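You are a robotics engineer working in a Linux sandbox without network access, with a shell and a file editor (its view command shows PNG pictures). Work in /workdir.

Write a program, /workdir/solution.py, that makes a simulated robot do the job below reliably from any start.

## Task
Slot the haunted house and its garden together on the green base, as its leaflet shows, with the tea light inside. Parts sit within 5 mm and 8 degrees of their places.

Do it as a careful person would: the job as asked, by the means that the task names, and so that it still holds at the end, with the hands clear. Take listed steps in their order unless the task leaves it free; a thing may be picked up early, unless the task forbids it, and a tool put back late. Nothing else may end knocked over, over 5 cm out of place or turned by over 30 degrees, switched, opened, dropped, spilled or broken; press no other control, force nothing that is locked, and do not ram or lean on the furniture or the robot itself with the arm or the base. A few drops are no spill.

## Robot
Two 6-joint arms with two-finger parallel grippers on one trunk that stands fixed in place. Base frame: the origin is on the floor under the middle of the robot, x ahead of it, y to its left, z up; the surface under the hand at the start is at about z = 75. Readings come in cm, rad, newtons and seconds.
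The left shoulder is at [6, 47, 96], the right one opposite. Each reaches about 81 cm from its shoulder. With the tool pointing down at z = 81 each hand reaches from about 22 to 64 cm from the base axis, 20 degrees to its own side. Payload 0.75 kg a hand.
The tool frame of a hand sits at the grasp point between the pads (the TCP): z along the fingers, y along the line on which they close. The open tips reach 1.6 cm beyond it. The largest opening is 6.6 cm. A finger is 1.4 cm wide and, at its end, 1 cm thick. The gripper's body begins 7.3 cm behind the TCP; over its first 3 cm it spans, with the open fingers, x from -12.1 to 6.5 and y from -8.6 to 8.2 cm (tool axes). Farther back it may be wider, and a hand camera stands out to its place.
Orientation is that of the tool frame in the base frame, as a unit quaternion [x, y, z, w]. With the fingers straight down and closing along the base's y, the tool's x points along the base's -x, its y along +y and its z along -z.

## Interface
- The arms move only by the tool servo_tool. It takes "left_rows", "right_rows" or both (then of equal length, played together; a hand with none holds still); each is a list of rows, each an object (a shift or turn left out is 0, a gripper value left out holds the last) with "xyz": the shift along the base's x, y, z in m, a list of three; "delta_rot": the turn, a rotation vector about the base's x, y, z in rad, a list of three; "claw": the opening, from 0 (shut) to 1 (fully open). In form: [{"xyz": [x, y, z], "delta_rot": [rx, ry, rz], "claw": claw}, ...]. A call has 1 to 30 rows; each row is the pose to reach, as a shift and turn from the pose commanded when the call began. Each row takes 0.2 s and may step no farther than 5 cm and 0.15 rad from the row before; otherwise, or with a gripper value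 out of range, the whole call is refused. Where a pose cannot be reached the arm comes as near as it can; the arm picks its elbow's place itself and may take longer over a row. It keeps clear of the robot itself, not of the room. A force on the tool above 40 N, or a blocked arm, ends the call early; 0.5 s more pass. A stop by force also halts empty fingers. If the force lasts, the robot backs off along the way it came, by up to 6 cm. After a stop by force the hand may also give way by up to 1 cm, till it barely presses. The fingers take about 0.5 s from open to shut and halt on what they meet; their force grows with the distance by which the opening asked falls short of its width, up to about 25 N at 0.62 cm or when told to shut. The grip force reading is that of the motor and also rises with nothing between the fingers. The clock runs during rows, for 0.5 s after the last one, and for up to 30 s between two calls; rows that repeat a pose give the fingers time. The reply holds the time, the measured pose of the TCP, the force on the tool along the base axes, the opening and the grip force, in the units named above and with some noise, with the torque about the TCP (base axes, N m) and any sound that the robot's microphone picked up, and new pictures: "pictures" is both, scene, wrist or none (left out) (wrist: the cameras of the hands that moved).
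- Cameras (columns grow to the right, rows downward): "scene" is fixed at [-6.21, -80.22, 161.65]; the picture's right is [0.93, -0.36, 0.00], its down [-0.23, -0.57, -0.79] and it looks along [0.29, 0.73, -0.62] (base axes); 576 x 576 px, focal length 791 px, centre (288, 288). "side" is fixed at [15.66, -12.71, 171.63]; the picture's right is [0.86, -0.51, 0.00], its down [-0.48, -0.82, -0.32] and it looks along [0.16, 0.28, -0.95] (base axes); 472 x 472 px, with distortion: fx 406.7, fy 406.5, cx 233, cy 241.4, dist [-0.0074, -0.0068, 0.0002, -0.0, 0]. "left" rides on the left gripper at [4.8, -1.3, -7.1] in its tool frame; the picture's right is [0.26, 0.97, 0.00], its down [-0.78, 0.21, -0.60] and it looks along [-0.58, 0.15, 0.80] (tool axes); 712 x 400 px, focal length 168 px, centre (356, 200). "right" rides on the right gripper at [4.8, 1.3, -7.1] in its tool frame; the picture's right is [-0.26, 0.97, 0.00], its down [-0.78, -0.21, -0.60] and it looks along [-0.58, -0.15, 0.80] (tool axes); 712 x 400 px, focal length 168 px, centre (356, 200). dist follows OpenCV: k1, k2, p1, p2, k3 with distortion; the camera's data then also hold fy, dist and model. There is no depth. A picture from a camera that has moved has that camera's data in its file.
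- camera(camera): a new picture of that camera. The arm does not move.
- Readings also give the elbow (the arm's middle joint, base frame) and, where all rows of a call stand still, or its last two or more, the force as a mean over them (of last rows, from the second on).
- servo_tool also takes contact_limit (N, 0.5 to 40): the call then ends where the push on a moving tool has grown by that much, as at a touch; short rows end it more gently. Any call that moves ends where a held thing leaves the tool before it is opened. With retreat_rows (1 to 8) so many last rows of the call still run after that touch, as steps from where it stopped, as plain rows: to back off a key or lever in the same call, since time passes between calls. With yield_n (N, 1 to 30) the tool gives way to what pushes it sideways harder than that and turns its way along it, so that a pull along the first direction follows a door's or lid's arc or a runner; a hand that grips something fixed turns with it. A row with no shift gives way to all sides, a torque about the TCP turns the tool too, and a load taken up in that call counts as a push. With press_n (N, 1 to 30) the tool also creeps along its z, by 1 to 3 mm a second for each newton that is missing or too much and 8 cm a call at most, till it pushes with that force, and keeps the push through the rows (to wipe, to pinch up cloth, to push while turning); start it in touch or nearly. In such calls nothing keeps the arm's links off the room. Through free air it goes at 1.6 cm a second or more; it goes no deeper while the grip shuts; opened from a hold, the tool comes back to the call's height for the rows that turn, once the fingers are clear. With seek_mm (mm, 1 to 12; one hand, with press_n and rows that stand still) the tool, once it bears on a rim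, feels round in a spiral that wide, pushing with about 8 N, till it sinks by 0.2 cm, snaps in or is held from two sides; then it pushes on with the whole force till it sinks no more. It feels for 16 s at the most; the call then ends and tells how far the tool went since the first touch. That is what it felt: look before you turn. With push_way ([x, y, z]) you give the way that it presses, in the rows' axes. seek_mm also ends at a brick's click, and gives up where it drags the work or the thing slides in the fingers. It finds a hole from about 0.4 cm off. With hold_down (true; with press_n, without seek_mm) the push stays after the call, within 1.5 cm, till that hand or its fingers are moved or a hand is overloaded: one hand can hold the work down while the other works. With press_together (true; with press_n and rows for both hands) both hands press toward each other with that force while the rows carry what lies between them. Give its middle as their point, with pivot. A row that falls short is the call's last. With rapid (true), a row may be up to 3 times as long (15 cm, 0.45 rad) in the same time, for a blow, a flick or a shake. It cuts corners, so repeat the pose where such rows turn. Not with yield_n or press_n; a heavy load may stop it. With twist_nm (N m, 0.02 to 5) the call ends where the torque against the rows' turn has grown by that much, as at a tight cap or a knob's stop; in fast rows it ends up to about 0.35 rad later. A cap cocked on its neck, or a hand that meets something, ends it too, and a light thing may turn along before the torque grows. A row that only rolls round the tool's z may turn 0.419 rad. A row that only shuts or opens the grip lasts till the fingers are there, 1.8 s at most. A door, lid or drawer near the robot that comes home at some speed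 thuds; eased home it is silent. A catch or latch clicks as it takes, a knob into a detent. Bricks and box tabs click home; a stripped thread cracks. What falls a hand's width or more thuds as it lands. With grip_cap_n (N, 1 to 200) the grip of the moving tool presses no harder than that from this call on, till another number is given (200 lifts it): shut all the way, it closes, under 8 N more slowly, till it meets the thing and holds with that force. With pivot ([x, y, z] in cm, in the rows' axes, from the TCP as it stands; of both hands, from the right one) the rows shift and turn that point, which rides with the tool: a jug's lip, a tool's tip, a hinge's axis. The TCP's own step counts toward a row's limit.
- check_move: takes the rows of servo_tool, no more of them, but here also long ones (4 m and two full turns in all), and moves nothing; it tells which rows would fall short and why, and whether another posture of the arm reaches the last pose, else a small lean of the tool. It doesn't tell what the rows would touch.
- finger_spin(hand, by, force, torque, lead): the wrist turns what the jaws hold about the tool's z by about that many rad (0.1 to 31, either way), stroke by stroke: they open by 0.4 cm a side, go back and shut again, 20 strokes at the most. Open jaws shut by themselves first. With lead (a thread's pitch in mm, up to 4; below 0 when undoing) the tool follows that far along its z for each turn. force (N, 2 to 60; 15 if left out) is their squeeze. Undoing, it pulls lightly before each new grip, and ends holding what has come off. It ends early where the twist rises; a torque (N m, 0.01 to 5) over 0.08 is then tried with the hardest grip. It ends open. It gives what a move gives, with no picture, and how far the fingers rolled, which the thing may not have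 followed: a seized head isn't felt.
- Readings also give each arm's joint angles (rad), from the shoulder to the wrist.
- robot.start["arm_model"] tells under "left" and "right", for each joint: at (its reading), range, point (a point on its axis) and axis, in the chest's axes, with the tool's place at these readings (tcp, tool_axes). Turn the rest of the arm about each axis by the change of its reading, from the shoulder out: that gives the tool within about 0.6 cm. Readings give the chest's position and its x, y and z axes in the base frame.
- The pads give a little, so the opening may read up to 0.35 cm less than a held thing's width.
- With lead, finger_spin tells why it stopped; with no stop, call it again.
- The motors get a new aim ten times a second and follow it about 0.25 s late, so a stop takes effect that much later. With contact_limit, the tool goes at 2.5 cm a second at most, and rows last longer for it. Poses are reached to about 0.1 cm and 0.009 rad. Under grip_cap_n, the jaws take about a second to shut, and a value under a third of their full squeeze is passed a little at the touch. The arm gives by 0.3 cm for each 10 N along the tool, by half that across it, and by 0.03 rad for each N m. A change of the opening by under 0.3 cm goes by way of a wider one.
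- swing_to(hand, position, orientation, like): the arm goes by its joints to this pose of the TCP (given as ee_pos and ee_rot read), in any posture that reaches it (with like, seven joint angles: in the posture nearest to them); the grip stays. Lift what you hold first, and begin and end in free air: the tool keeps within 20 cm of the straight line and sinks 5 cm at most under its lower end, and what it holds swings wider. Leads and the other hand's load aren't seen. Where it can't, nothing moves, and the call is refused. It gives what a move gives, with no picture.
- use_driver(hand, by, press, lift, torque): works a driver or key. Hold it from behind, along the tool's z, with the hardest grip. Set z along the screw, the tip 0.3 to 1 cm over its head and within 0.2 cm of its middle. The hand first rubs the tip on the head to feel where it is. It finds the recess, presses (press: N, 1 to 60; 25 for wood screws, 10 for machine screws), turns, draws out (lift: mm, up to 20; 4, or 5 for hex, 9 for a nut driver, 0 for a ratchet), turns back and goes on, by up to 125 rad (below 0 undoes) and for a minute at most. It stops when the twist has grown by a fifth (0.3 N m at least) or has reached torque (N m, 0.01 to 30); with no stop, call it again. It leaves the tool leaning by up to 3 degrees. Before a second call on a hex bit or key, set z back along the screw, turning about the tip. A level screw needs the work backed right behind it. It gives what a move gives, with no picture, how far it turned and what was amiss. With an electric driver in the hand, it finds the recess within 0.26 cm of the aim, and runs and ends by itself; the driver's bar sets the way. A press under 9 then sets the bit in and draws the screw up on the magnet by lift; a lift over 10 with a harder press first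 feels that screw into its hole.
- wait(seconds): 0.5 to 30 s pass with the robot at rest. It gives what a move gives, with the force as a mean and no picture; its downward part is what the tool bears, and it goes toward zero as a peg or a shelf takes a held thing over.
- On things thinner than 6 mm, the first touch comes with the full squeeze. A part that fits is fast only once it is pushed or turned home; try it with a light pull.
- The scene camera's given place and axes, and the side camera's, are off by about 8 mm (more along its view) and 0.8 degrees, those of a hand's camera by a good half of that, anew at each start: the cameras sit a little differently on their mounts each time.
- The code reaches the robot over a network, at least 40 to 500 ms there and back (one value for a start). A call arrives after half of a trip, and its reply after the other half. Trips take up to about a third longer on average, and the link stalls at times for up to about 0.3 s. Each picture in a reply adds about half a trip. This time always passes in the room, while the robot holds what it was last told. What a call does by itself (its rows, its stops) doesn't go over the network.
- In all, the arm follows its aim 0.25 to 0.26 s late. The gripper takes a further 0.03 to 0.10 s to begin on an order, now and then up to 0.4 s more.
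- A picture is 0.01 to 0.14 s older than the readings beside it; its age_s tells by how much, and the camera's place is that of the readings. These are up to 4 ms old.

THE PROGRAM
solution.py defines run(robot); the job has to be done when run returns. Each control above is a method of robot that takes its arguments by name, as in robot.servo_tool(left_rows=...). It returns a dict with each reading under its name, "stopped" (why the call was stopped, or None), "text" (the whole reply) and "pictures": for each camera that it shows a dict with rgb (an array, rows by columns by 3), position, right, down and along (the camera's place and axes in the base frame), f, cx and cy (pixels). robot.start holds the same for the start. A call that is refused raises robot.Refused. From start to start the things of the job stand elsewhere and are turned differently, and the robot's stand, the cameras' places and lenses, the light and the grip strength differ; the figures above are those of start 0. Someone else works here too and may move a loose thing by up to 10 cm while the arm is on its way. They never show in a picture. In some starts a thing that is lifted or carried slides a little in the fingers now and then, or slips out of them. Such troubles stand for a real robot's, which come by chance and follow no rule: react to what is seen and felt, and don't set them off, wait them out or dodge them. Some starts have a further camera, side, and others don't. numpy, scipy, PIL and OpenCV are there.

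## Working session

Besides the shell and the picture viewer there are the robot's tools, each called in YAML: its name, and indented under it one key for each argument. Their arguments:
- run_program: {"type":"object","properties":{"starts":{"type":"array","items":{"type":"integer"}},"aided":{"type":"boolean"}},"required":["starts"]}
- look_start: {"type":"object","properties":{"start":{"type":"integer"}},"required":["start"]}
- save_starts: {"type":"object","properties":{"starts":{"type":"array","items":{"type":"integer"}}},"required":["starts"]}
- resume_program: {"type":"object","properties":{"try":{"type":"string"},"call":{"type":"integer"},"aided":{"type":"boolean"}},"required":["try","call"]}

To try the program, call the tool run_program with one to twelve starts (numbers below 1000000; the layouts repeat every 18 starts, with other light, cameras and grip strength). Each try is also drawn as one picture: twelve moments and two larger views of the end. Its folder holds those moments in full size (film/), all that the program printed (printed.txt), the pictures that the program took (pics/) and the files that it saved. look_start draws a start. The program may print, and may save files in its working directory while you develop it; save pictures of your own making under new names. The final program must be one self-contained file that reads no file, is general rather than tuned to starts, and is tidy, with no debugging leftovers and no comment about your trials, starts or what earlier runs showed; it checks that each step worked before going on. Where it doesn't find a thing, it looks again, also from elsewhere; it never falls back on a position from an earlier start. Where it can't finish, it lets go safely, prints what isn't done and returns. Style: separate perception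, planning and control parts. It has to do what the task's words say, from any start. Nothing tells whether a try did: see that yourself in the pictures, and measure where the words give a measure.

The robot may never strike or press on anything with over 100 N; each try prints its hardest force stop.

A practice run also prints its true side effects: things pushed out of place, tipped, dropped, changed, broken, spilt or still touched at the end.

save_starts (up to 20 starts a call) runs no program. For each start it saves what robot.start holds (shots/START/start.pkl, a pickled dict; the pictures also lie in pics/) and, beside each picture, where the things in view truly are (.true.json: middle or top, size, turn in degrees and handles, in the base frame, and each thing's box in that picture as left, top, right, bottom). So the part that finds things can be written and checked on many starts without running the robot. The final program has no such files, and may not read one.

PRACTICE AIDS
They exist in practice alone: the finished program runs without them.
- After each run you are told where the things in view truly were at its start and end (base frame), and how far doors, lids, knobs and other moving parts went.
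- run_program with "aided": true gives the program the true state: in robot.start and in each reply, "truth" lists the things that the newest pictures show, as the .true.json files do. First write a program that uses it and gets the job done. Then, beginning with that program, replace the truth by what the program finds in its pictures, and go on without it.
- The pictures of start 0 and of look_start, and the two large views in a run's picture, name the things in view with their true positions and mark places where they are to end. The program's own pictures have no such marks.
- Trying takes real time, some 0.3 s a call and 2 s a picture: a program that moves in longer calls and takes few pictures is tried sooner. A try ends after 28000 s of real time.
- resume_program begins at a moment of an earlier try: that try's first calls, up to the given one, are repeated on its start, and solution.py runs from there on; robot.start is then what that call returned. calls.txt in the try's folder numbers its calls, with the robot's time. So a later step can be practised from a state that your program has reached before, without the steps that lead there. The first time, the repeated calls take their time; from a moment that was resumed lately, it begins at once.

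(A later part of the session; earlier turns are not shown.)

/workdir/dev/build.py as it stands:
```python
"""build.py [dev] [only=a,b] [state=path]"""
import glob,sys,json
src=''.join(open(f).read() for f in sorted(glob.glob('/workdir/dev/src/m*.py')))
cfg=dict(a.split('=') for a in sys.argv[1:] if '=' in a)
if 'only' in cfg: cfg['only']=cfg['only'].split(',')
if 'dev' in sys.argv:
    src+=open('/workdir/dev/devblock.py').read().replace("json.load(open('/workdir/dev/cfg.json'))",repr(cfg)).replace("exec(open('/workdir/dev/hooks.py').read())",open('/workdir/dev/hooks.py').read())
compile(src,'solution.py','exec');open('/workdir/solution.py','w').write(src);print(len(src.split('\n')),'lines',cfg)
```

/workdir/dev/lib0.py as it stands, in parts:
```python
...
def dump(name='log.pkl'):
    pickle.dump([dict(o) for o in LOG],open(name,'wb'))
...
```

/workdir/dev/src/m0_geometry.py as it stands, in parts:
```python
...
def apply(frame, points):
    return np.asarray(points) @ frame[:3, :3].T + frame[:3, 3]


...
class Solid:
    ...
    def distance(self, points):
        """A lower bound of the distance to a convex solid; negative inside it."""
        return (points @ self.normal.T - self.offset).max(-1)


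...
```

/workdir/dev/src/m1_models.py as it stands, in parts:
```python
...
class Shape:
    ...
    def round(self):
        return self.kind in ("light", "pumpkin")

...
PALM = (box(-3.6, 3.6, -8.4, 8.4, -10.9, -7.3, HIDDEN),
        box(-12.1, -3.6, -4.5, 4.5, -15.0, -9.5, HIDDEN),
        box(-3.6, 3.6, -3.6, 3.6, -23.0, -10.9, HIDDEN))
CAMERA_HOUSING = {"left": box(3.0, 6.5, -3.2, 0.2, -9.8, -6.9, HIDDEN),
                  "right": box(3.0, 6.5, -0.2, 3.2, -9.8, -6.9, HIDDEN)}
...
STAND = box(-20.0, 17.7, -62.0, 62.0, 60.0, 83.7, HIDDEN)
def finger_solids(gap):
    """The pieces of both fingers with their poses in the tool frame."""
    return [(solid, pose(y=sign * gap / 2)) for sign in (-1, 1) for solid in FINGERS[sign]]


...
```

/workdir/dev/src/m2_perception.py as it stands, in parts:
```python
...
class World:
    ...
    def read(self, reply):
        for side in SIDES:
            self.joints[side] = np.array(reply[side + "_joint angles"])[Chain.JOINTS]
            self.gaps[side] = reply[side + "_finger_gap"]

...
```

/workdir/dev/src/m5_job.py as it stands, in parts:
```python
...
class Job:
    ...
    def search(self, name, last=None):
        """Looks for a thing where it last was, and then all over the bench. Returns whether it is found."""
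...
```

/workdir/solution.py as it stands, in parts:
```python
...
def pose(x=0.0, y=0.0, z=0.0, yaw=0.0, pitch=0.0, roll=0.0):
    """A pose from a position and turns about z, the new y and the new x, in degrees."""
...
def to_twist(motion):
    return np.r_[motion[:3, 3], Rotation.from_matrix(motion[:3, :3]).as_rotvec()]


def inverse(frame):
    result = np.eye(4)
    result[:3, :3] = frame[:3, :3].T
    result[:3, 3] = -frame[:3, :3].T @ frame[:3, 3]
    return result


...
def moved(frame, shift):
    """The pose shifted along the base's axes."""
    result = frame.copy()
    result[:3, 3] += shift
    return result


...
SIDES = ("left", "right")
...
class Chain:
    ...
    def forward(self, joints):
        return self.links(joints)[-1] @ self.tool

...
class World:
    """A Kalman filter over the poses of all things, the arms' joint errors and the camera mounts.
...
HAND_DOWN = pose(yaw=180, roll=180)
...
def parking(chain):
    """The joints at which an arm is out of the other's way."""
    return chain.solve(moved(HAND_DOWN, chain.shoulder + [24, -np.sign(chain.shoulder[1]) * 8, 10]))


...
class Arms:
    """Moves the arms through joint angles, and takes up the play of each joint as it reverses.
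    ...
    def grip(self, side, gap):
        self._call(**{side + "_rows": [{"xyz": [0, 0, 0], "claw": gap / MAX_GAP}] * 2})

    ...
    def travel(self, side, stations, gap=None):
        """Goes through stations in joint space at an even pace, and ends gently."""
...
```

```bash
cd /workdir; cat > dev/e7.py <<'E'

import pickle, re
def run(robot):
    w = World(robot.start); A = Arms(robot, w); out = []
    for s in SIDES: A.travel(s, [parking(w.chains[s])])
    def probe(s, label, tools):
        o = w.chains[s].forward(A.aim[s] + A.play[s])
        rows = [{"xyz": list((t - o)[:3, 3] / 100), "delta_rot": list(to_twist(t @ inverse(o))[3:])} for t in tools]
        try: r = robot.check_move(**{s + "_rows": rows})
        except robot.Refused as e: print(label, 'REFUSED', e); return
        text = r['text'] if isinstance(r, dict) else str(r)
        out.append(dict(side=s, label=label, tools=tools, gap=w.gaps[s], text=text))
        print(s, label, w.gaps[s], text[:330].replace('\n', ' / '))
    def run_in(s, label, y, z, R, x0=31, x1=17):
        probe(s, label + f' y{y} z{z}', [moved(R, [x, y, z]) for x in np.linspace(x0, x1, 29)])
    for gap in (1.9, 0.3, 6.6):
        A.grip('left', gap)
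        for y in (20, 39.4): run_in('left', 'closex', y, 79.3, pose(yaw=-90) @ HAND_DOWN)
    A.grip('left', 1.9)
    for lean in (-36, -27, -18, -9, 9, 18, 27): run_in('left', f'closex lean{lean}', 39.4, 79.3, pose(roll=lean) @ pose(yaw=-90) @ HAND_DOWN)
    for z in (79.3, 82, 85, 88, 91, 95):
        for y in (47, 42, 36, 30, 15): run_in('left', 'closex', y, z, pose(yaw=-90) @ HAND_DOWN, 27, 13)
    for y in (47, 39.4, 20):
        for yaw in (0, 180, 135, -135, 45, -45):
            for lean in (-20, 0, 20): run_in('left', f'yaw{yaw} lean{lean}', y, 79.3, pose(pitch=lean) @ pose(yaw=yaw) @ HAND_DOWN, 38, 17)
    A.grip('right', 5.2)
    for y in (-4, -20):
        for yaw in (0, 180, 90, -90, 45, 135):
            for lean in (-20, 0, 20): run_in('right', f'yaw{yaw} lean{lean}', y, 78, pose(pitch=lean) @ pose(yaw=yaw) @ HAND_DOWN, 38, 17)
    pickle.dump(out, open('probe.pkl', 'wb'))
E
python3 dev/build.py; cat dev/e7.py >> solution.py
```

```text
2177 lines {}
```

run_program:
  starts: [6]
  aided: true

```text
start 6: the program ran to its end; ended at 25 s after 140 calls; force stops 0; side effects: none; picture: runs/012_start6/film.png
truly, at the start (base frame, cm): slotted lawn base middle [28.4, 16.5, 75.7], turned -90.0 degrees; rear house wall middle [42.5, 39.5, 81.2], turned -90.0 degrees; door house wall middle [38.3, 39.5, 81.2], turned -90.0 degrees; short house wall middle [34.1, 39.5, 78.8], turned -90.0 degrees; short house wall middle [29.9, 39.5, 78.8], turned -90.0 degrees; plywood bat middle [30.8, -12.8, 77.2], turned -90.0 degrees; forked tree middle [39.2, -4.8, 80.9], turned -90.0 degrees; tall tree middle [39.2, -13.4, 80.9], turned -90.0 degrees; plywood moon middle [43.4, -9.0, 81.5], turned -90.0 degrees; plywood ghost middle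 [35.0, -13.0, 78.8], turned -90.0 degrees; plywood gravestone middle [30.8, -4.8, 77.9], turned -90.0 degrees; picket fence middle [25.7, 39.5, 77.4], turned -90.0 degrees; picket fence middle [21.5, 39.5, 77.4], turned -90.0 degrees; garden gate middle [35.0, -4.8, 78.3], turned -90.0 degrees; wooden pumpkin middle [19.9, -4.2, 76.3], turned 129.0 degrees; wooden pumpkin middle [34.2, -20.6, 76.8], turned 35.0 degrees
truly, at the end (base frame, cm): slotted lawn base middle [28.4, 16.5, 75.7], turned -90.0 degrees; rear house wall middle [42.5, 39.5, 81.2], turned -90.0 degrees; door house wall middle [38.3, 39.5, 81.2], turned -90.0 degrees; short house wall middle [34.1, 39.5, 78.8], turned -90.0 degrees; short house wall middle [29.9, 39.5, 78.8], turned -90.0 degrees; plywood bat middle [30.8, -12.8, 77.2], turned -90.0 degrees; forked tree middle [39.2, -4.8, 80.9], turned -90.0 degrees; tall tree middle [39.2, -13.4, 80.9], turned -90.0 degrees; plywood moon middle [43.4, -9.0, 81.5], turned -90.0 degrees; plywood ghost middle [35.0, -13.0, 78.8], turned -90.0 degrees; plywood gravestone middle [30.8, -4.8, 77.9], turned -90.0 degrees; picket fence middle [25.7, 39.5, 77.4], turned -90.0 degrees; picket fence middle [21.5, 39.5, 77.4], turned -90.0 degrees; garden gate middle [35.0, -4.8, 78.3], turned -90.0 degrees; wooden pumpkin middle [19.9, -4.2, 76.3], turned 129.0 degrees; wooden pumpkin middle [34.2, -20.6, 76.8], turned 35.0 degrees
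-20 z78 5.21 right hand would fall short: row 22, 23, 24, 25, 26, 27, 28, 29 (row 22: the arm would meet the robot's body; short by 0.7 cm and 0.0 rad; no clear posture reaches the last pose from here)
right yaw90 lean20 y-20 z78 5.21 right hand would fall short: row 24, 25, 26, 27, 28, 29 (row 24: the arm would meet the robot's body; short by 0.9 cm and 0.0 rad; no clear posture reaches the last pose from here)
right yaw-90 lean-20 y-20 z78 5.21 right hand would fall short: row 10, 11, 12, 13, 14, 15, 16, 17, 18, 19, 20, 21, 22, 23, 24, 25, 26, 27, 28, 29 (row 10: joint 6 at its end (1 is at the shoulder); short by 1.0 cm and 0.017 rad; no clear posture reaches the last pose from here)
right yaw-90 lean0 y-20 z78 5.21 right hand would fall short: row 22, 23, 24, 25, 26, 27, 28, 29 (row 22: the arm would meet the robot's body; short by 0.7 cm and 0.0 rad; no clear posture reaches the last pose from here)
right yaw-90 lean20 y-20 z78 5.21 right hand would fall short: row 23, 24, 25, 26, 27, 28, 29 (row 23: the arm would meet the robot's body; short by 0.3 cm and 0.0 rad; no clear posture reaches the last pose from here)
right yaw45 lean-20 y-20 z78 5.21 right hand would fall short: row 16, 17, 18, 19, 20, 21, 22, 23, 24, 25, 26, 27, 28, 29 (row 16: the arm would meet the robot's body; short by 0.3 cm and 0.0 rad; no clear posture reaches the last pose from here)
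right yaw45 lean0 y-20 z78 5.21 right hand would fall short: row 22, 23, 24, 25, 26, 27, 28, 29 (row 22: the arm would meet the robot's body; short by 1.0 cm and 0.0 rad; no clear posture reaches the last pose from here)
right yaw45 lean20 y-20 z78 5.21 right hand would fall short: row 24, 25, 26, 27, 28, 29 (row 24: the arm would meet the robot's body; short by 0.5 cm and 0.0 rad; no clear posture reaches the last pose from here)
right yaw135 lean-20 y-20 z78 5.21 right hand would fall short: row 17, 18, 19, 20, 21, 22, 23, 24, 25, 26, 27, 28, 29 (row 17: the arm would meet the robot's body; short by 0.9 cm and 0.0 rad; no clear posture reaches the last pose from here)
right yaw135 lean0 y-20 z78 5.21 right hand would fall short: row 22, 23, 24, 25, 26, 27, 28, 29 (row 22: the arm would meet the robot's body; short by 1.0 cm and 0.0 rad; no clear posture reaches the last pose from here)
right yaw135 lean20 y-20 z78 5.21 right hand would fall short: row 24, 25, 26, 27, 28, 29 (row 24: the arm would meet the robot's body; short by 0.8 cm and 0.0 rad; no clear posture reaches the last pose from here)
```

```bash
cd /workdir; cat > dev/k1.py <<'E'
import sys;sys.path.insert(0,'dev')
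from lk import *
import re
P=pickle.load(open('runs/012_start6/probe.pkl','rb'))
def dense(s): return np.r_[s.corners,s.edge_point]
for p in P:
    m=re.search(r'\(row (\d+): ([^;]*); short by ([\d.]+) cm',p['text'])
    if not m: print(p['side'],p['label'],'ok');continue
    k=int(m[1])-1;T=moved(p['tools'][k],[float(m[3]),0,0]);s=p['side']
    if 'body' not in m[2]: print(s,p['label'],m[2][:12],'x %.1f'%T[0,3]);continue
    parts=[np.concatenate([apply(T@l,dense(so)) for so,l in finger_solids(p['gap'])])]+[apply(T,dense(so)) for so in (*PALM,CAMERA_HOUSING[s])]
    sh=np.array([6,47 if s=='left' else -47])
    near=[]
    for q in parts:
        r=np.linalg.norm(q[:,:2]-sh,axis=1);i=r.argmin();near.append('%.1f@%.0f'%(r[i],q[i,2]))
    print(s[0],p['label'],p['gap'],'row',k+1,'x %.1f'%T[0,3],'stand',np.array([STAND.distance(q).min() for q in parts]).round(1),near if abs(T[1,3])>29 else '')
E
python3 dev/k1.py
```

```text
l closex y20 z79.3 1.91 row 22 x 20.9 stand [-0.1  2.9  5.1  6.5  2.5] 
l closex y39.4 z79.3 1.91 row 17 x 23.5 stand [2.  2.9 5.1 6.5 2.6] ['14.4@85', '9.9@90', '17.2@94', '14.5@102', '14.3@89']
l closex y20 z79.3 0.23 row 24 x 20.1 stand [-0.1  2.9  5.1  6.5  2.5] 
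l closex y39.4 z79.3 0.23 row 17 x 23.5 stand [2.8 2.9 5.1 6.5 2.6] ['15.3@85', '9.9@90', '17.2@94', '14.5@102', '14.3@89']
l closex y20 z79.3 6.58 row 18 x 23.2 stand [-0.1  2.9  5.1  6.5  2.5] 
l closex y39.4 z79.3 6.58 row 17 x 23.5 stand [0.1 2.9 5.1 6.5 2.6] ['12.2@85', '9.9@90', '17.2@94', '14.5@102', '14.3@89']
l closex lean-36 y39.4 z79.3 1.87 row 15 x 24.8 stand [ 3.3 -0.6  5.4  3.5  3.9] ['15.0@84', '10.4@87', '14.4@94', '15.2@87', '15.6@82']
l closex lean-27 y39.4 z79.3 1.87 row 15 x 24.5 stand [3.  0.5 5.7 3.7 3.6] ['14.8@85', '10.1@88', '14.6@94', '14.9@88', '15.3@86']
l closex lean-18 y39.4 z79.3 1.87 row 16 x 24.2 stand [2.7 1.4 5.7 4.9 3.3] ['14.6@85', '9.8@89', '15.1@95', '14.6@91', '15.0@87']
l closex lean-9 y39.4 z79.3 1.87 row 16 x 24.0 stand [2.5 2.2 5.5 5.8 3.1] ['14.7@86', '9.9@90', '16.1@95', '14.4@101', '14.8@86']
l closex lean9 y39.4 z79.3 1.87 row 18 x 22.9 stand [1.5 2.2 3.1 5.8 2.9] ['14.2@85', '10.0@87', '17.7@88', '14.5@91', '13.9@87']
l closex lean18 y39.4 z79.3 1.87 row 20 x 22.0 stand [0.6 1.4 0.9 4.9 3.1] ['13.8@86', '10.0@87', '18.1@87', '14.5@91', '13.3@88']
l closex lean27 y39.4 z79.3 1.87 row 22 x 21.1 stand [-0.3  0.5 -1.1  3.7  3.1] ['13.5@86', '10.2@87', '18.5@86', '14.8@91', '12.9@88']
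l closex y47 z79.3 1.87 row 8 x 24.3 stand [2.8 2.9 5.1 6.5 3.4] ['14.5@87', '9.9@90', '14.3@94', '14.7@102', '15.4@89']
l closex y42 z79.3 1.87 row 8 x 24.0 stand [2.5 2.9 5.1 6.5 3.1] ['14.4@87', '9.7@90', '16.0@94', '14.5@102', '14.8@89']
l closex y36 z79.3 1.87 row 14 x 20.9 stand [-0.1  2.9  5.1  6.5  2.5] ['13.6@85', '9.8@90', '17.9@94', '13.5@102', '12.5@89']
l closex y30 z79.3 1.87 row 14 x 20.9 stand [-0.1  2.9  5.1  6.5  2.5] ['17.7@85', '14.9@90', '23.1@94', '17.5@102', '15.7@89']
l closex y15 z79.3 1.87 row 14 x 20.9 stand [-0.1  2.9  5.1  6.5  2.5] 
l closex y47 z82 1.87 row 10 x 23.1 stand [2.2 5.6 7.8 9.2 5.2] ['13.3@89', '8.7@93', '13.1@97', '13.5@105', '14.2@92']
l closex y42 z82 1.87 row 11 x 22.8 stand [2.  5.6 7.8 9.2 5.2] ['13.2@89', '8.5@93', '15.0@97', '13.3@105', '13.6@92']
l closex y36 z82 1.87 row 17 x 19.5 stand [-0.5  5.6  7.8  9.2  5.2] ['12.5@88', '9.0@93', '17.2@97', '12.4@105', '11.2@92']
l closex y30 z82 1.87 row 17 x 19.5 stand [-0.5  5.6  7.8  9.2  5.2] ['16.9@88', '14.3@93', '22.5@97', '16.7@105', '14.7@92']
l closex y15 z82 1.87 row 17 x 19.5 stand [-0.5  5.6  7.8  9.2  5.2] 
l closex y47 z85 1.87 row 16 x 20.1 stand [ 0.9  8.6 10.8 12.2  8.2] ['10.3@92', '5.7@96', '10.3@100', '10.5@108', '11.3@95']
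l closex y42 z85 1.87 row 17 x 19.6 stand [ 0.5  8.6 10.8 12.2  8.2] ['10.1@92', '5.4@96', '12.5@100', '10.1@108', '10.4@95']
l closex y36 z85 1.87 row 29 x 13.3 stand [-0.3  8.6 10.8 12.2  8.2] ['8.5@90', '7.4@96', '14.9@100', '8.3@108', '6.1@95']
left closex y30 z85 ok
left closex y15 z85 ok
l closex y47 z88 1.87 row 19 x 18.5 stand [ 2.7 11.6 13.8 15.2 11.2] ['8.7@95', '4.1@99', '8.8@103', '8.9@111', '9.8@98']
l closex y42 z88 1.87 row 20 x 18.3 stand [ 2.7 11.6 13.8 15.2 11.2] ['8.8@94', '4.1@99', '11.6@103', '8.8@111', '9.1@98']
left closex y36 z88 ok
left closex y30 z88 ok
left closex y15 z88 ok
l closex y47 z91 1.87 row 22 x 17.1 stand [ 5.7 14.6 16.8 18.2 14.2] ['7.3@98', '2.7@102', '7.5@106', '7.5@114', '8.5@101']
l closex y42 z91 1.87 row 23 x 16.7 stand [ 5.7 14.6 16.8 18.2 14.2] ['7.2@96', '2.7@102', '10.6@106', '7.2@114', '7.5@101']
left closex y36 z91 ok
left closex y30 z91 ok
left closex y15 z91 ok
l closex y47 z95 1.87 row 28 x 14.0 stand [ 9.7 18.6 20.8 22.2 18.2] ['4.2@102', '0.4@106', '5.0@110', '4.4@118', '5.7@105']
left closex y42 z95 ok
left closex y36 z95 ok
left closex y30 z95 ok
left closex y15 z95 ok
l yaw0 lean-20 y47 z79.3 1.87 row 18 x 25.6 stand [ 3.   1.9  7.5  4.6 -0.1] ['14.7@83', '12.5@88', '17.9@95', '8.4@100', '10.2@86']
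l yaw0 lean0 y47 z79.3 1.87 row 22 x 22.8 stand [1.8 2.9 8.7 6.5 2.5] ['13.5@85', '13.1@90', '20.4@94', '13.1@102', '10.3@89']
l yaw0 lean20 y47 z79.3 1.87 row 27 x 19.0 stand [-0.   2.9  7.9  5.7  3.1] ['11.7@78', '12.1@87', '19.6@87', '13.3@91', '9.3@88']
l yaw180 lean-20 y47 z79.3 1.87 row 10 x 31.9 stand [ 9.4  7.   0.4  6.4 13.6] ['21.1@85', '18.7@88', '9.4@89', '14.6@100', '25.3@90']
left yaw180 lean0 y47 z79.3 joint 6 at i x 38.4
left yaw180 lean20 y47 z79.3 joint 6 at i x 38.5
l yaw135 lean-20 y47 z79.3 1.87 row 15 x 28.6 stand [4.3 0.2 0.5 4.1 9.4] ['16.0@85', '11.4@87', '8.4@89', '9.9@99', '21.2@89']
l yaw135 lean0 y47 z79.3 1.87 row 21 x 23.6 stand [1.3 2.9 5.1 6.5 7.9] ['13.0@85', '9.7@87', '8.0@89', '12.5@90', '19.7@89']
l yaw135 lean20 y47 z79.3 1.87 row 26 x 20.2 stand [0.3 3.2 4.9 6.  6.8] ['11.8@86', '9.4@89', '8.4@92', '13.2@91', '18.6@85']
l yaw-135 lean-20 y47 z79.3 1.87 row 15 x 27.9 stand [ 3.6 -0.3  0.5  4.1  6.7] ['15.3@85', '10.7@87', '7.9@89', '9.2@99', '18.9@88']
l yaw-135 lean0 y47 z79.3 1.87 row 21 x 23.8 stand [1.5 2.9 5.1 6.5 6. ] ['13.2@85', '9.9@90', '8.1@94', '12.7@102', '18.2@89']
l yaw-135 lean20 y47 z79.3 1.87 row 26 x 20.2 stand [0.3 3.2 4.9 6.  4.8] ['11.8@86', '9.4@89', '8.4@92', '13.2@91', '17.1@86']
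l yaw45 lean-20 y47 z79.3 1.87 row 16 x 27.4 stand [ 3.  -0.4  5.5  4.1  2.3] ['14.7@85', '10.3@87', '16.7@93', '8.8@99', '14.4@87']
l yaw45 lean0 y47 z79.3 1.87 row 21 x 24.1 stand [1.5 2.9 5.8 6.5 2.5] ['13.2@85', '10.2@87', '18.4@94', '13.0@102', '14.1@89']
l yaw45 lean20 y47 z79.3 1.87 row 25 x 20.5 stand [0.3 3.2 5.5 6.1 2.9] ['11.7@86', '9.6@89', '18.1@88', '13.4@91', '13.2@87']
l yaw-45 lean-20 y47 z79.3 1.87 row 17 x 26.9 stand [ 2.4 -0.4  5.1  4.1  0.3] ['14.2@85', '9.8@87', '16.2@93', '8.2@99', '11.3@86']
l yaw-45 lean0 y47 z79.3 1.87 row 21 x 23.7 stand [1.1 2.9 5.4 6.5 2.5] ['12.8@85', '9.8@90', '18.0@94', '12.6@102', '11.1@89']
l yaw-45 lean20 y47 z79.3 1.87 row 26 x 20.1 stand [-0.1  3.1  5.   5.9  2.8] ['11.3@86', '9.2@89', '17.7@88', '13.0@91', '10.2@88']
l yaw0 lean-20 y39.4 z79.3 1.87 row 22 x 23.1 stand [ 0.4  1.2  5.8  4.6 -0.1] ['12.7@85', '9.9@88', '15.6@95', '7.0@100', '10.6@86']
l yaw0 lean0 y39.4 z79.3 1.87 row 26 x 19.8 stand [-0.5  2.9  5.7  6.5  2.5] ['11.2@85', '10.2@90', '17.6@94', '10.9@102', '10.4@89']
l yaw0 lean20 y39.4 z79.3 1.87 row 28 x 18.9 stand [-0.2  2.8  7.8  5.6  3.1] ['12.3@86', '12.0@87', '19.7@87', '13.8@91', '11.7@88']
l yaw180 lean-20 y39.4 z79.3 1.87 row 12 x 30.4 stand [ 7.9  5.5  0.4  5.3 12.1] ['20.0@85', '17.2@88', '8.4@89', '13.7@100', '24.2@90']
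l yaw180 lean0 y39.4 z79.3 1.87 row 19 x 24.9 stand [ 4.4  3.6  5.1  6.5 10.2] ['16.6@85', '15.3@90', '7.5@94', '15.8@102', '22.3@89']
l yaw180 lean20 y39.4 z79.3 1.87 row 28 x 18.8 stand [0.3 2.8 5.8 5.6 6.2] ['12.6@85', '11.9@87', '5.6@92', '13.7@91', '18.5@85']
left yaw135 lean-20 y39.4 z79.3 joint 6 at i x 37.4
l yaw135 lean0 y39.4 z79.3 1.87 row 20 x 24.1 stand [1.8 2.9 5.1 6.5 8.3] ['15.8@85', '14.5@90', '6.7@89', '15.0@102', '22.3@89']
l yaw135 lean20 y39.4 z79.3 1.87 row 26 x 20.2 stand [0.3 3.2 4.9 6.  6.8] ['14.4@86', '13.9@89', '6.8@92', '15.2@91', '20.9@85']
l yaw-135 lean-20 y39.4 z79.3 1.87 row 17 x 26.5 stand [ 2.2 -0.4  0.5  4.1  5.3] ['15.3@85', '9.8@87', '12.0@91', '10.9@99', '17.3@88']
l yaw-135 lean0 y39.4 z79.3 1.87 row 21 x 23.4 stand [1.1 2.9 5.1 6.5 5.6] ['14.6@87', '9.9@90', '13.2@94', '14.5@102', '17.6@89']
l yaw-135 lean20 y39.4 z79.3 1.87 row 26 x 20.2 stand [0.3 3.2 4.9 6.  4.8] ['13.7@86', '9.7@89', '13.6@91', '15.2@91', '16.8@86']
l yaw45 lean-20 y39.4 z79.3 1.87 row 16 x 27.1 stand [ 2.7 -0.4  5.3  4.1  2.1] ['15.9@85', '10.3@87', '15.5@93', '11.4@99', '18.0@87']
l yaw45 lean0 y39.4 z79.3 1.87 row 21 x 23.7 stand [1.1 2.9 5.4 6.5 2.5] ['14.7@85', '10.1@87', '17.2@94', '14.7@90', '17.7@89']
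l yaw45 lean20 y39.4 z79.3 1.87 row 26 x 20.1 stand [-0.1  3.1  5.   5.9  2.8] ['13.5@86', '9.5@89', '16.8@88', '15.1@91', '17.0@87']
l yaw-45 lean-20 y39.4 z79.3 1.87 row 20 x 24.9 stand [ 0.5 -0.4  4.3  4.1 -0.3] ['14.6@83', '12.7@87', '18.7@93', '9.7@100', '10.5@86']
l yaw-45 lean0 y39.4 z79.3 1.87 row 24 x 21.6 stand [-0.2  2.9  5.1  6.5  2.5] ['13.3@85', '12.8@90', '20.1@94', '13.0@102', '10.2@89']
l yaw-45 lean20 y39.4 z79.3 1.87 row 26 x 20.1 stand [-0.1  3.1  5.   5.9  2.8] ['13.8@86', '13.8@89', '21.4@88', '15.1@91', '11.3@88']
l yaw0 lean-20 y20 z79.3 1.87 row 24 x 21.8 stand [-0.6  1.2  5.8  4.6 -0.1] 
l yaw0 lean0 y20 z79.3 1.87 row 27 x 19.1 stand [-1.   2.9  5.1  6.5  2.5] 
l yaw0 lean20 y20 z79.3 1.87 row 27 x 18.8 stand [-0.2  2.8  7.7  5.6  3.1] 
l yaw180 lean-20 y20 z79.3 1.87 row 24 x 21.6 stand [-0.4  1.2  0.4  4.6  4. ] 
l yaw180 lean0 y20 z79.3 1.87 row 27 x 19.3 stand [-0.6  2.9  5.1  6.5  4.6] 
l yaw180 lean20 y20 z79.3 1.87 row 28 x 18.8 stand [0.3 2.8 5.8 5.6 6.2] 
left yaw135 lean-20 y20 z79.3 joint 6 at i x 42.6
left yaw135 lean0 y20 z79.3 joint 6 at i x 36.6
l yaw135 lean20 y20 z79.3 1.87 row 26 x 20.2 stand [0.3 3.2 4.9 6.  6.8] 
l yaw-135 lean-20 y20 z79.3 1.87 row 21 x 23.4 stand [-0.5 -0.4  0.5  4.1  2.9] 
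l yaw-135 lean0 y20 z79.3 1.87 row 24 x 21.2 stand [-0.3  2.9  5.1  6.5  3.4] 
l yaw-135 lean20 y20 z79.3 1.87 row 26 x 20.2 stand [0.3 3.2 4.9 6.  4.8] 
l yaw45 lean-20 y20 z79.3 1.87 row 21 x 23.5 stand [-0.7 -0.4  4.3  4.1  0.5] 
l yaw45 lean0 y20 z79.3 1.87 row 24 x 21.1 stand [-0.6  2.9  5.1  6.5  2.5] 
l yaw45 lean20 y20 z79.3 1.87 row 26 x 20.1 stand [-0.1  3.1  5.   5.9  2.8] 
l yaw-45 lean-20 y20 z79.3 1.87 row 21 x 23.4 stand [-0.8 -0.4  4.3  4.1 -0.3] 
l yaw-45 lean0 y20 z79.3 1.87 row 24 x 21.1 stand [-0.6  2.9  5.1  6.5  2.5] 
l yaw-45 lean20 y20 z79.3 1.87 row 26 x 20.1 stand [-0.1  3.1  5.   5.9  2.8] 
r yaw0 lean-20 y-4 z78 5.21 row 18 x 26.1 stand [ 3.4  1.8  7.4  3.3 -0.4] 
r yaw0 lean0 y-4 z78 5.21 row 25 x 20.4 stand [-0.5  1.6  6.3  5.2  1.2] 
r yaw0 lean20 y-4 z78 5.21 row 27 x 19.0 stand [-0.   1.9  7.9  4.7  1.8] 
right yaw180 lean-20 y-4 z78 joint 6 at i x 53.4
r yaw180 lean0 y-4 z78 5.21 row 26 x 20.2 stand [-0.2  1.6  3.8  5.2  5.6] 
r yaw180 lean20 y-4 z78 5.21 row 27 x 18.9 stand [0.4 1.8 4.5 4.7 6.4] 
r yaw90 lean-20 y-4 z78 5.21 row 15 x 28.1 stand [ 2.7 -0.4  2.6  3.3  4. ] 
r yaw90 lean0 y-4 z78 5.21 row 22 x 22.9 stand [-0.1  1.6  3.8  5.2  2. ] 
r yaw90 lean20 y-4 z78 5.21 row 24 x 21.6 stand [0.5 2.6 4.3 5.4 3.3] 
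right yaw-90 lean-20 y-4 z78 joint 6 at i x 29.8
r yaw-90 lean0 y-4 z78 5.21 row 22 x 22.9 stand [-0.1  1.6  3.8  5.2  5. ] 
r yaw-90 lean20 y-4 z78 5.21 row 23 x 21.8 stand [0.7 2.6 4.4 5.5 6.3] 
r yaw45 lean-20 y-4 z78 5.21 row 16 x 27.1 stand [ 1.6 -1.2  5.   2.8  0.1] 
r yaw45 lean0 y-4 z78 5.21 row 21 x 23.3 stand [-0.3  1.6  5.   5.2  1.2] 
r yaw45 lean20 y-4 z78 5.21 row 24 x 21.2 stand [-0.1  2.5  6.2  5.3  2.2] 
r yaw135 lean-20 y-4 z78 5.21 row 17 x 26.9 stand [ 1.5 -1.4 -0.8  2.8  5.7] 
r yaw135 lean0 y-4 z78 5.21 row 22 x 23.2 stand [-0.2  1.6  3.8  5.2  5.4] 
r yaw135 lean20 y-4 z78 5.21 row 24 x 21.6 stand [0.4 2.6 4.3 5.4 6.1] 
r yaw0 lean-20 y-20 z78 5.21 row 18 x 26.2 stand [ 3.6  2.   7.6  3.3 -0.3] 
r yaw0 lean0 y-20 z78 5.21 row 25 x 20.4 stand [-0.5  1.6  6.3  5.2  1.2] 
r yaw0 lean20 y-20 z78 5.21 row 27 x 18.9 stand [-0.1  1.8  7.8  4.7  1.8] 
right yaw180 lean-20 y-20 z78 joint 6 at i x 47.7
r yaw180 lean0 y-20 z78 5.21 row 26 x 20.2 stand [-0.2  1.6  3.8  5.2  5.6] 
r yaw180 lean20 y-20 z78 5.21 row 27 x 18.9 stand [0.4 1.8 4.5 4.7 6.4] 
r yaw90 lean-20 y-20 z78 5.21 row 15 x 28.1 stand [ 2.7 -0.4  2.6  3.3  4. ] 
r yaw90 lean0 y-20 z78 5.21 row 22 x 22.9 stand [-0.1  1.6  3.8  5.2  2. ] 
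r yaw90 lean20 y-20 z78 5.21 row 24 x 21.6 stand [0.5 2.6 4.3 5.4 3.3] 
right yaw-90 lean-20 y-20 z78 joint 6 at i x 32.2
r yaw-90 lean0 y-20 z78 5.21 row 22 x 22.9 stand [-0.1  1.6  3.8  5.2  5. ] 
r yaw-90 lean20 y-20 z78 5.21 row 23 x 21.8 stand [0.7 2.6 4.4 5.5 6.3] 
r yaw45 lean-20 y-20 z78 5.21 row 16 x 27.1 stand [ 1.5 -1.3  4.9  2.8  0. ] 
r yaw45 lean0 y-20 z78 5.21 row 22 x 23.2 stand [-0.4  1.6  4.9  5.2  1.2] 
r yaw45 lean20 y-20 z78 5.21 row 24 x 21.2 stand [-0.1  2.5  6.2  5.3  2.2] 
r yaw135 lean-20 y-20 z78 5.21 row 17 x 26.9 stand [ 1.5 -1.4 -0.8  2.8  5.7] 
r yaw135 lean0 y-20 z78 5.21 row 22 x 23.2 stand [-0.2  1.6  3.8  5.2  5.4] 
r yaw135 lean20 y-20 z78 5.21 row 24 x 21.6 stand [0.4 2.6 4.3 5.4 6.1] 
```

```bash
cd /workdir; cat > dev/f1.py <<'E'
import sys,re,glob
for run in sys.argv[1:]:
    a,_,b=run.partition('.');f=glob.glob(f'/workdir/runs/{int(a):03d}_start{b}/printed.txt')[0]
    lines=open(f).read().split('\n');part=''
    for i,l in enumerate(lines):
        if '=====' in l: part=l.split('=====')[1]
        if 'sits ->' in l:
            j=i-2
            while 'line' in lines[j] or 'STOP' in lines[j] or 'TEXT' in lines[j]: j-=1
            k=j
            while 'look' not in lines[k]: k-=1
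            g=lambda s,p:(re.search(p,s) or [0,''])[1]
            print(run,part,g(l,r'sits -> (\w+)'),l.split(']')[0]+']','look',g(lines[k],r'in base (\[.*?\] \[.*?\])'),'|',g(lines[j],r'settle (.*?\])'),'| 1st',g(lines[j+1],r'got (.*?\])'),g(lines[j+1],r'force (.*?\])'),'| end',g(lines[i-1],r'in base (\[.*?\])'))
E
python3 dev/f1.py 11.19 11.24 | sed 's/  */ /g' | cut -c1-250
```

```text
11.19 tea light True [39 117s] look [-1.47 -5.89 0.18] [ 1.89 0.14 -0.22] | 0 calls -> 0.4 [ 0. -0.07 0.17] | 1st [ 0.08 0.1 -0.05] [-3.0, -5.2, 5.5] | end [-1.47 -5.88 0.23]
11.19 tea light True [68 172s] look [2.97 0.03 0.18] [ 0.05 0.05 42.67] | 0 calls -> 0.9 [ 0. -0.04 0.17] | 1st [ 0.04 -0.04 -0.61] [-2.6, 2.3, 5.4] | end [ 3.13 -0.06 -0.39]
11.19 door wall False [94 212s] look [-0.19 -0.11 1.13] [-0.69 0.38 0.33] | 2 calls -> 0.8 [0.06 0.07 0.12] | 1st [ 0.2 -0.2 -0.22] [1.5, -2.1, 8.3] | end [ 0.1 -0.25 1.06]
11.19 door wall True [106 228s] look [-0.19 0.04 1.4 ] [ 0.03 -0.31 -0.06] | 0 calls -> 0.4 [-0.01 -0.04 -0.05] | 1st [-0.09 -0.01 -0.88] [1.5, -0.8, 1.2] | end [-0.16 -0.05 0.04]
11.19 rear wall True [134 272s] look [6.36 0.09 1.63] [-0.73 -0.15 0.27] | 1 calls -> 0.9 [ 0.06 -0.02 0. ] | 1st [ 0.06 -0.08 -0.62] [1.3, -0.7, 2.5] | end [6.27 0.01 0.02]
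11.19 first side wall False [163 325s] look [ 2.98 -3.96 7.3 ] [-0.41 0.99 89.86] | 0 calls -> 0.6 [-0.04 -0.03 -0.1 ] | 1st [-0.06 0.06 -0.95] [0.3, -0.9, 1.0] | end [ 2.91 -4.08 0.44]
11.19 first side wall True [180 350s] look [ 3.01 -3.81 6.78] [ 0.02 1.03 90.3 ] | 3 calls -> 0.9 [ 0.06 0.02 -0.1 ] | 1st [-0.04 0.24 -1.24] [0.9, -1.4, 1.9] | end [ 2.9 -4.04 0.08]
11.19 second side wall True [213 402s] look [2.76 3.91 7.36] [ -0.26 -0.16 -89.85] | 3 calls -> 0.5 [-0. 0.06 -0.06] | 1st [ 0.09 -0.12 -0.61] [1.2, 0.0, 2.4] | end [2.92 3.9 0.05]
11.19 roof True [241 451s] look [ 3.01 0.05 12.48] [ 0.33 -0.78 -89.52] | 0 calls -> 0.7 [ 0.05 -0.01 0.07] | 1st [-0.02 0.03 -0.89] [0.4, -0.7, 1.7] | end [ 3.2 -0.03 10.42]
11.19 bat True [269 509s] look [-7.26 -7.99 0.08] [ 0.25 0.24 -0.11] | 2 calls -> 0.9 [0.04 0.08 0.18] | 1st [ 0.08 0.02 -0.59] [-0.8, 0.6, 2.9] | end [-7.4 -7.77 -1.05]
11.19 bat True [301 567s] look [ 3.15 -0.28 12.89] [ 0.03 -0.3 0.15] | 3 calls -> 1.0 [ 0.06 -0.12 -0. ] | 1st [ 0.09 -0.09 -0.54] [1.8, -1.9, 1.5] | end [ 3.23 0.01 10.85]
11.19 forked tree False [336 630s] look [-7.61 -7.56 1.52] [0.58 0.45 0.24] | 4 calls -> 0.9 [-0.06 -0.09 -0.13] | 1st [ 0.05 0.07 -0.32] [0.7, 0.2, 1.4] | end [-7.29 -7.51 1. ]
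11.19 forked tree True [367 669s] look [-7.18 -7.68 1.26] [ 0.65 -0.74 -0.17] | 4 calls -> 1.7 [-0.09 -0.2 0.07] | 1st [-0.02 0.11 -0.71] [-1.4, 0.5, 1.9] | end [-7.45 -7.27 -0.05]
11.19 forked tree True [396 730s] look [4.31 9.99 1.09] [ 0.17 -0.38 0.05] | 0 calls -> 1.3 [-0.02 0.01 0.26] | 1st [-0. -0.04 -0.92] [-0.4, 1.4, 1.4] | end [4.35 9.95 0. ]
11.19 tall tree True [426 789s] look [-7.41 -7.88 0.25] [ 0.31 0.49 -0.12] | 0 calls -> 0.7 [0.01 0.08 0.1 ] | 1st [ 0.01 0.1 -0.29] [0.2, 0.6, 2.5] | end [-7.43 -7.82 -0.79]
11.19 tall tree True [459 851s] look [ 4.13 10.02 5.33] [ 0.11 0.36 90.08] | 2 calls -> 0.4 [ 0.01 0.05 -0.04] | 1st [-0.08 0.14 -0.9 ] [-0.6, -0.5, 1.2] | end [ 4.25 10.12 -0.1 ]
11.19 gravestone False [488 907s] look [-7.33 -7.81 1.26] [0.85 0.38 0.54] | 0 calls -> 0.9 [-0.06 -0.01 0.09] | 1st [ 0.21 0.12 -0.35] [-0.2, 0.4, 1.1] | end [-7.16 -7.47 1.03]
11.19 gravestone True [505 927s] look [-7.43 -7.67 1.17] [1.61 0.4 0.04] | 3 calls -> 0.9 [-0.02 0.11 -0.03] | 1st [ 0.06 0.18 -0.29] [0.7, -0.3, 1.5] | end [-7.48 -7.7 0. ]
11.19 gravestone False [543 999s] look [-2.73 9.97 1.08] [ -0.18 0.55 179.84] | 4 calls -> 0.6 [-0.04 0.05 -0.11] | 1st [ 0.42 -0.12 -0.39] [0.3, 0.4, 4.9] | end [-2.29 9.89 1. ]
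11.19 gravestone True [555 1014s] look [-2.8 9.89 1.38] [ 0.71 0.43 -179.93] | 0 calls -> 0.8 [ 0.01 -0.1 -0.03] | 1st [ 0.1 -0.12 -0.5 ] [-1.2, 3.8, 11.2] | end [-2.74 9.92 -0.01]
11.19 ghost False [586 1071s] look [ 1.02 -10.12 1.46] [1.45 0.59 0.27] | 2 calls -> 0.9 [0.06 0.09 0.15] | 1st [ 0.1 -0. -0.57] [1.5, 1.9, 1.7] | end [ 1.04 -10.28 0.67]
11.19 ghost True [597 1086s] look [ 0.94 -10.33 1.27] [-0.94 -0.12 0.19] | 0 calls -> 0.8 [0.06 0.04 0.08] | 1st [ 0.05 0.04 -1.15] [0.3, 0.8, 3.1] | end [ 1.05 -10.2 -0.01]
11.19 moon True [624 1134s] look [ 6.45 -10.23 1.37] [ 0.28 -0.13 0.33] | 0 calls -> 0.7 [-0.05 -0.08 -0.02] | 1st [-0.05 0.01 -0.72] [-0.7, 1.2, 2.0] | end [ 6.45 -10.26 0.02]
11.19 first pumpkin True [652 1221s] look [ -5.44 -11.83 1.09] [-38.1 36.31 83.55] | 0 calls -> 0.8 [0.13 0.04 0.04] | 1st [ 0.04 0.07 -0.41] [-0.1, -0.9, 5.3] | end [ -5.4 -11.7 0.65]
11.19 first pumpkin False [683 1295s] look [-3.98 4.16 1.19] [-0.82 0.11 44.78] | 1 calls -> 0.8 [-0.04 0.05 -0.16] | 1st [ 0.16 -0.21 -0.38] [-3.8, 5.1, 7.5] | end [-3.54 3.87 0.95]
11.19 first pumpkin True [698 1316s] look [-3.97 4.14 1.22] [-1.26 -0.92 46.59] | 1 calls -> 0.9 [-0.03 0.03 -0.17] | 1st [ 0.11 -0.08 -0.48] [-4.4, 5.2, 9.6] | end [-3.95 4.14 0.15]
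11.19 second pumpkin False [732 1391s] look [-3.9 -5.48 0.72] [ -0.15 0.07 -44.81] | 3 calls -> 0.9 [-0.02 -0.02 0.19] | 1st [ 0.06 -0. -0.22] [-0.7, 0.8, 3.9] | end [-3.78 -5.16 0.76]
11.19 second pumpkin False [747 1411s] look [-4.11 -5.42 1.22] [ -1.26 -0.39 -44.54] | 4 calls -> 1.5 [-0.05 -0.12 0.17] | 1st [ 0.21 0.23 -0.14] [-4.7, -8.5, 9.4] | end [-3.66 -5.03 0.81]
11.19 second pumpkin True [765 1438s] look [-3.87 -5.05 1.46] [ 1.56 -0.11 -42.66] | 2 calls -> 1.0 [ 0.02 -0.08 -0.01] | 1st [ 0.14 0.17 -1.11] [-3.1, -4.4, 3.0] | end [-3.86 -4.43 -0.02]
11.19 gate False [800 1503s] look [-7.58 -0.11 1.41] [0.98 0.83 0.07] | 2 calls -> 1.0 [ 0. 0.11 -0.07] | 1st [ 0.06 0.34 -0.32] [0.5, 1.6, 1.6] | end [-7.42 0.38 0.88]
11.19 gate True [814 1521s] look [-7.53 0.43 1.55] [ 0.56 0.04 -0.22] | 1 calls -> 0.6 [ 0.04 -0.02 0.04] | 1st [-0.01 -0.12 -0.83] [0.7, 1.1, 1.7] | end [-7.38 -0. -0.07]
11.19 first fence False [842 1582s] look [-7.27 -7.74 1.42] [-1.17 -0.34 -0.16] | 2 calls -> 1.1 [-0.04 -0.01 -0.04] | 1st [ 0.11 -0.03 -0.25] [-1.4, 2.6, 7.8] | end [-7.21 -7.76 1.05]
11.19 first fence True [852 1597s] look [-7.35 -7.76 1.35] [0.64 0.59 0.06] | 0 calls -> 0.6 [-0.04 -0.05 -0. ] | 1st [-0.08 -0.02 -1.03] [0.4, -2.0, 1.4] | end [-7.42 -7.79 0.11]
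11.19 second fence True [877 1638s] look [-7.39 7.89 1.32] [ 0.82 -0.57 -0.31] | 0 calls -> 0.9 [-0.02 -0.11 0.03] | 1st [-0.07 -0.05 -0.41] [-1.7, 2.1, 10.4] | end [-7.41 7.76 0.04]
11.24 tea light True [28 65s] look [ 3.04 -0.02 0.3 ] [-0.42 -0.74 1.15] | 0 calls -> 0.5 [-0.04 0.02 0.05] | 1st [ 0.06 -0.09 -0.7 ] [-1.7, 0.3, 6.3] | end [ 3.08 -0.07 -0.35]
11.24 door wall False [58 103s] look [-0.07 -0.07 1.26] [-0.42 0.05 -0.13] | 4 calls -> 1.0 [0.07 0.12 0.14] | 1st [ 0.21 -0.21 -0.19] [-0.6, 0.9, 12.0] | end [-0.14 -0.34 1.01]
11.24 door wall True [71 117s] look [-0.24 0.15 1.19] [0.28 0.15 0.49] | 2 calls -> 0.4 [ 0.01 -0.05 -0.03] | 1st [-0. -0.1 -0.97] [-0.8, -0.9, 2.1] | end [-0.16 -0.03 0.03]
11.24 rear wall True [94 149s] look [ 6.17 -0.06 1.2 ] [-0.15 0.38 0.14] | 0 calls -> 0.8 [0.03 0.06 0.15] | 1st [-0.05 0.05 -0.68] [0.2, -0.6, 2.0] | end [6.22 0.05 0.07]
11.24 first side wall True [124 199s] look [ 2.93 -3.99 7.05] [-0.13 0.5 89.99] | 0 calls -> 0.8 [-0.01 -0.06 0.15] | 1st [ 0.17 -0.03 -0.71] [-0.8, 2.0, 1.3] | end [ 3.08 -4.03 0.03]
11.24 second side wall True [157 247s] look [2.93 3.94 7.62] [-1.38 0.99 89.98] | 4 calls -> 0.8 [ 0.01 0.04 -0.09] | 1st [ 0.12 0. -0.75] [0.8, -0.4, 2.0] | end [3.06 3.95 0.02]
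11.24 roof True [189 310s] look [ 2.99 0.03 12.42] [-0.2 0.1 90.03] | 0 calls -> 0.6 [-0.04 -0. 0.13] | 1st [ 0.02 0.03 -0.9 ] [1.0, -0.6, 1.5] | end [ 3.25 0.06 10.39]
11.24 bat True [217 364s] look [ 3.15 0.09 12.93] [1.2 0.59 0.07] | 1 calls -> 1.4 [ 0.01 -0.03 0.02] | 1st [-0.05 0.06 -0.49] [2.3, 2.5, 2.0] | end [ 3.29 0.01 10.95]
11.24 forked tree True [243 417s] look [4.29 9.96 1.39] [-0.21 -0.24 -0.01] | 0 calls -> 0.3 [ 0. 0.04 -0.04] | 1st [ 0.02 0.04 -0.86] [0.4, -0.5, 1.5] | end [ 4.34 10.01 -0.02]
11.24 tall tree True [282 476s] look [ 4.08 10.05 5.64] [ 1.7 -1.5 -89.25] | 3 calls -> 1.2 [-0.06 0.02 0.1 ] | 1st [-0.03 0.15 -0.77] [1.2, -1.1, 2.2] | end [ 4.32 10.1 -0.04]
11.24 gravestone True [316 534s] look [-2.73 9.99 1.19] [ 0.72 -0.26 0.64] | 4 calls -> 0.5 [ 0.01 -0.01 -0.11] | 1st [-0.04 0.14 -1. ] [1.3, -2.8, 3.9] | end [-2.82 10.08 0.08]
11.24 ghost False [346 582s] look [ 0.92 -10.17 0.97] [0.38 0.68 0.13] | 4 calls -> 1.4 [-0.1 0.05 -0.1 ] | 1st [-0.04 0.18 -0.22] [-0.1, 1.1, 2.5] | end [ 1.03 -10.17 0.88]
11.24 ghost True [358 596s] look [ 1.04 -10.12 1.4 ] [0.31 0.72 0.19] | 1 calls -> 0.9 [ 0.06 -0.01 0.03] | 1st [ 0.02 0.01 -1.2 ] [1.1, 2.1, 3.4] | end [ 1.05 -10.22 0.1 ]
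11.24 moon True [388 634s] look [ 6.48 -10.31 1.06] [ 0.12 -0.14 0.4 ] | 2 calls -> 0.7 [0.05 0.08 0.07] | 1st [ 0.07 0.11 -0.35] [1.6, 2.6, 3.3] | end [ 6.44 -10.27 0.06]
11.24 first pumpkin True [420 723s] look [-4. 4.18 1.25] [-0.88 1.29 -0.58] | 1 calls -> 0.8 [ 0.06 -0.06 -0.11] | 1st [ 0.08 -0.02 -0.96] [-0.1, 0.9, 3.2] | end [-3.83 4.18 0.09]
11.24 second pumpkin False [456 792s] look [-3.8 -5.42 0.81] [ 0.69 -0.56 135.97] | 3 calls -> 0.8 [ 0.06 0.03 -0.08] | 1st [ 0.05 -0.03 -0.5 ] [0.3, -0.8, 1.5] | end [-3.75 -5.14 0.67]
11.24 second pumpkin True [466 804s] look [-3.76 -5.04 1.88] [ 1.83 -1.1 137.09] | 4 calls -> 0.9 [-0.02 0.02 0.18] | 1st [ 0.03 -0.05 -0.93] [1.7, 1.2, 1.1] | end [-3.91 -5.17 0.04]
11.24 gate False [490 847s] look [-7.24 0.04 1.08] [ 0.58 0.37 -0.49] | 1 calls -> 0.6 [-0.04 0.02 0.12] | 1st [ 0.11 0.16 -0.12] [0.4, 0.9, 2.3] | end [-7.24 -0.25 0.93]
11.24 gate False [510 868s] look [-7.44 0.17 1.53] [ 0.14 -0. -0.12] | 2 calls -> 0.2 [-0. 0.01 0.03] | 1st [-0.03 0.15 -0.27] [0.1, 1.3, 0.7] | end [-7.41 0.07 0.47]
11.24 gate True [521 882s] look [-7.4 0.02 1.2 ] [ 0.45 0.14 -0.48] | 0 calls -> 0.8 [-0. -0.03 0.15] | 1st [-0.02 0.02 -1.19] [0.1, 1.1, 5.7] | end [-7.36 0.09 -0.04]
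11.24 first fence True [547 933s] look [-7.4 -7.73 1.3 ] [-0.32 0.49 -0.13] | 0 calls -> 0.6 [ 0.01 -0.07 0.05] | 1st [ 0.03 -0.1 -0.8 ] [-0.3, -0.7, 1.8] | end [-7.37 -7.77 0.03]
```

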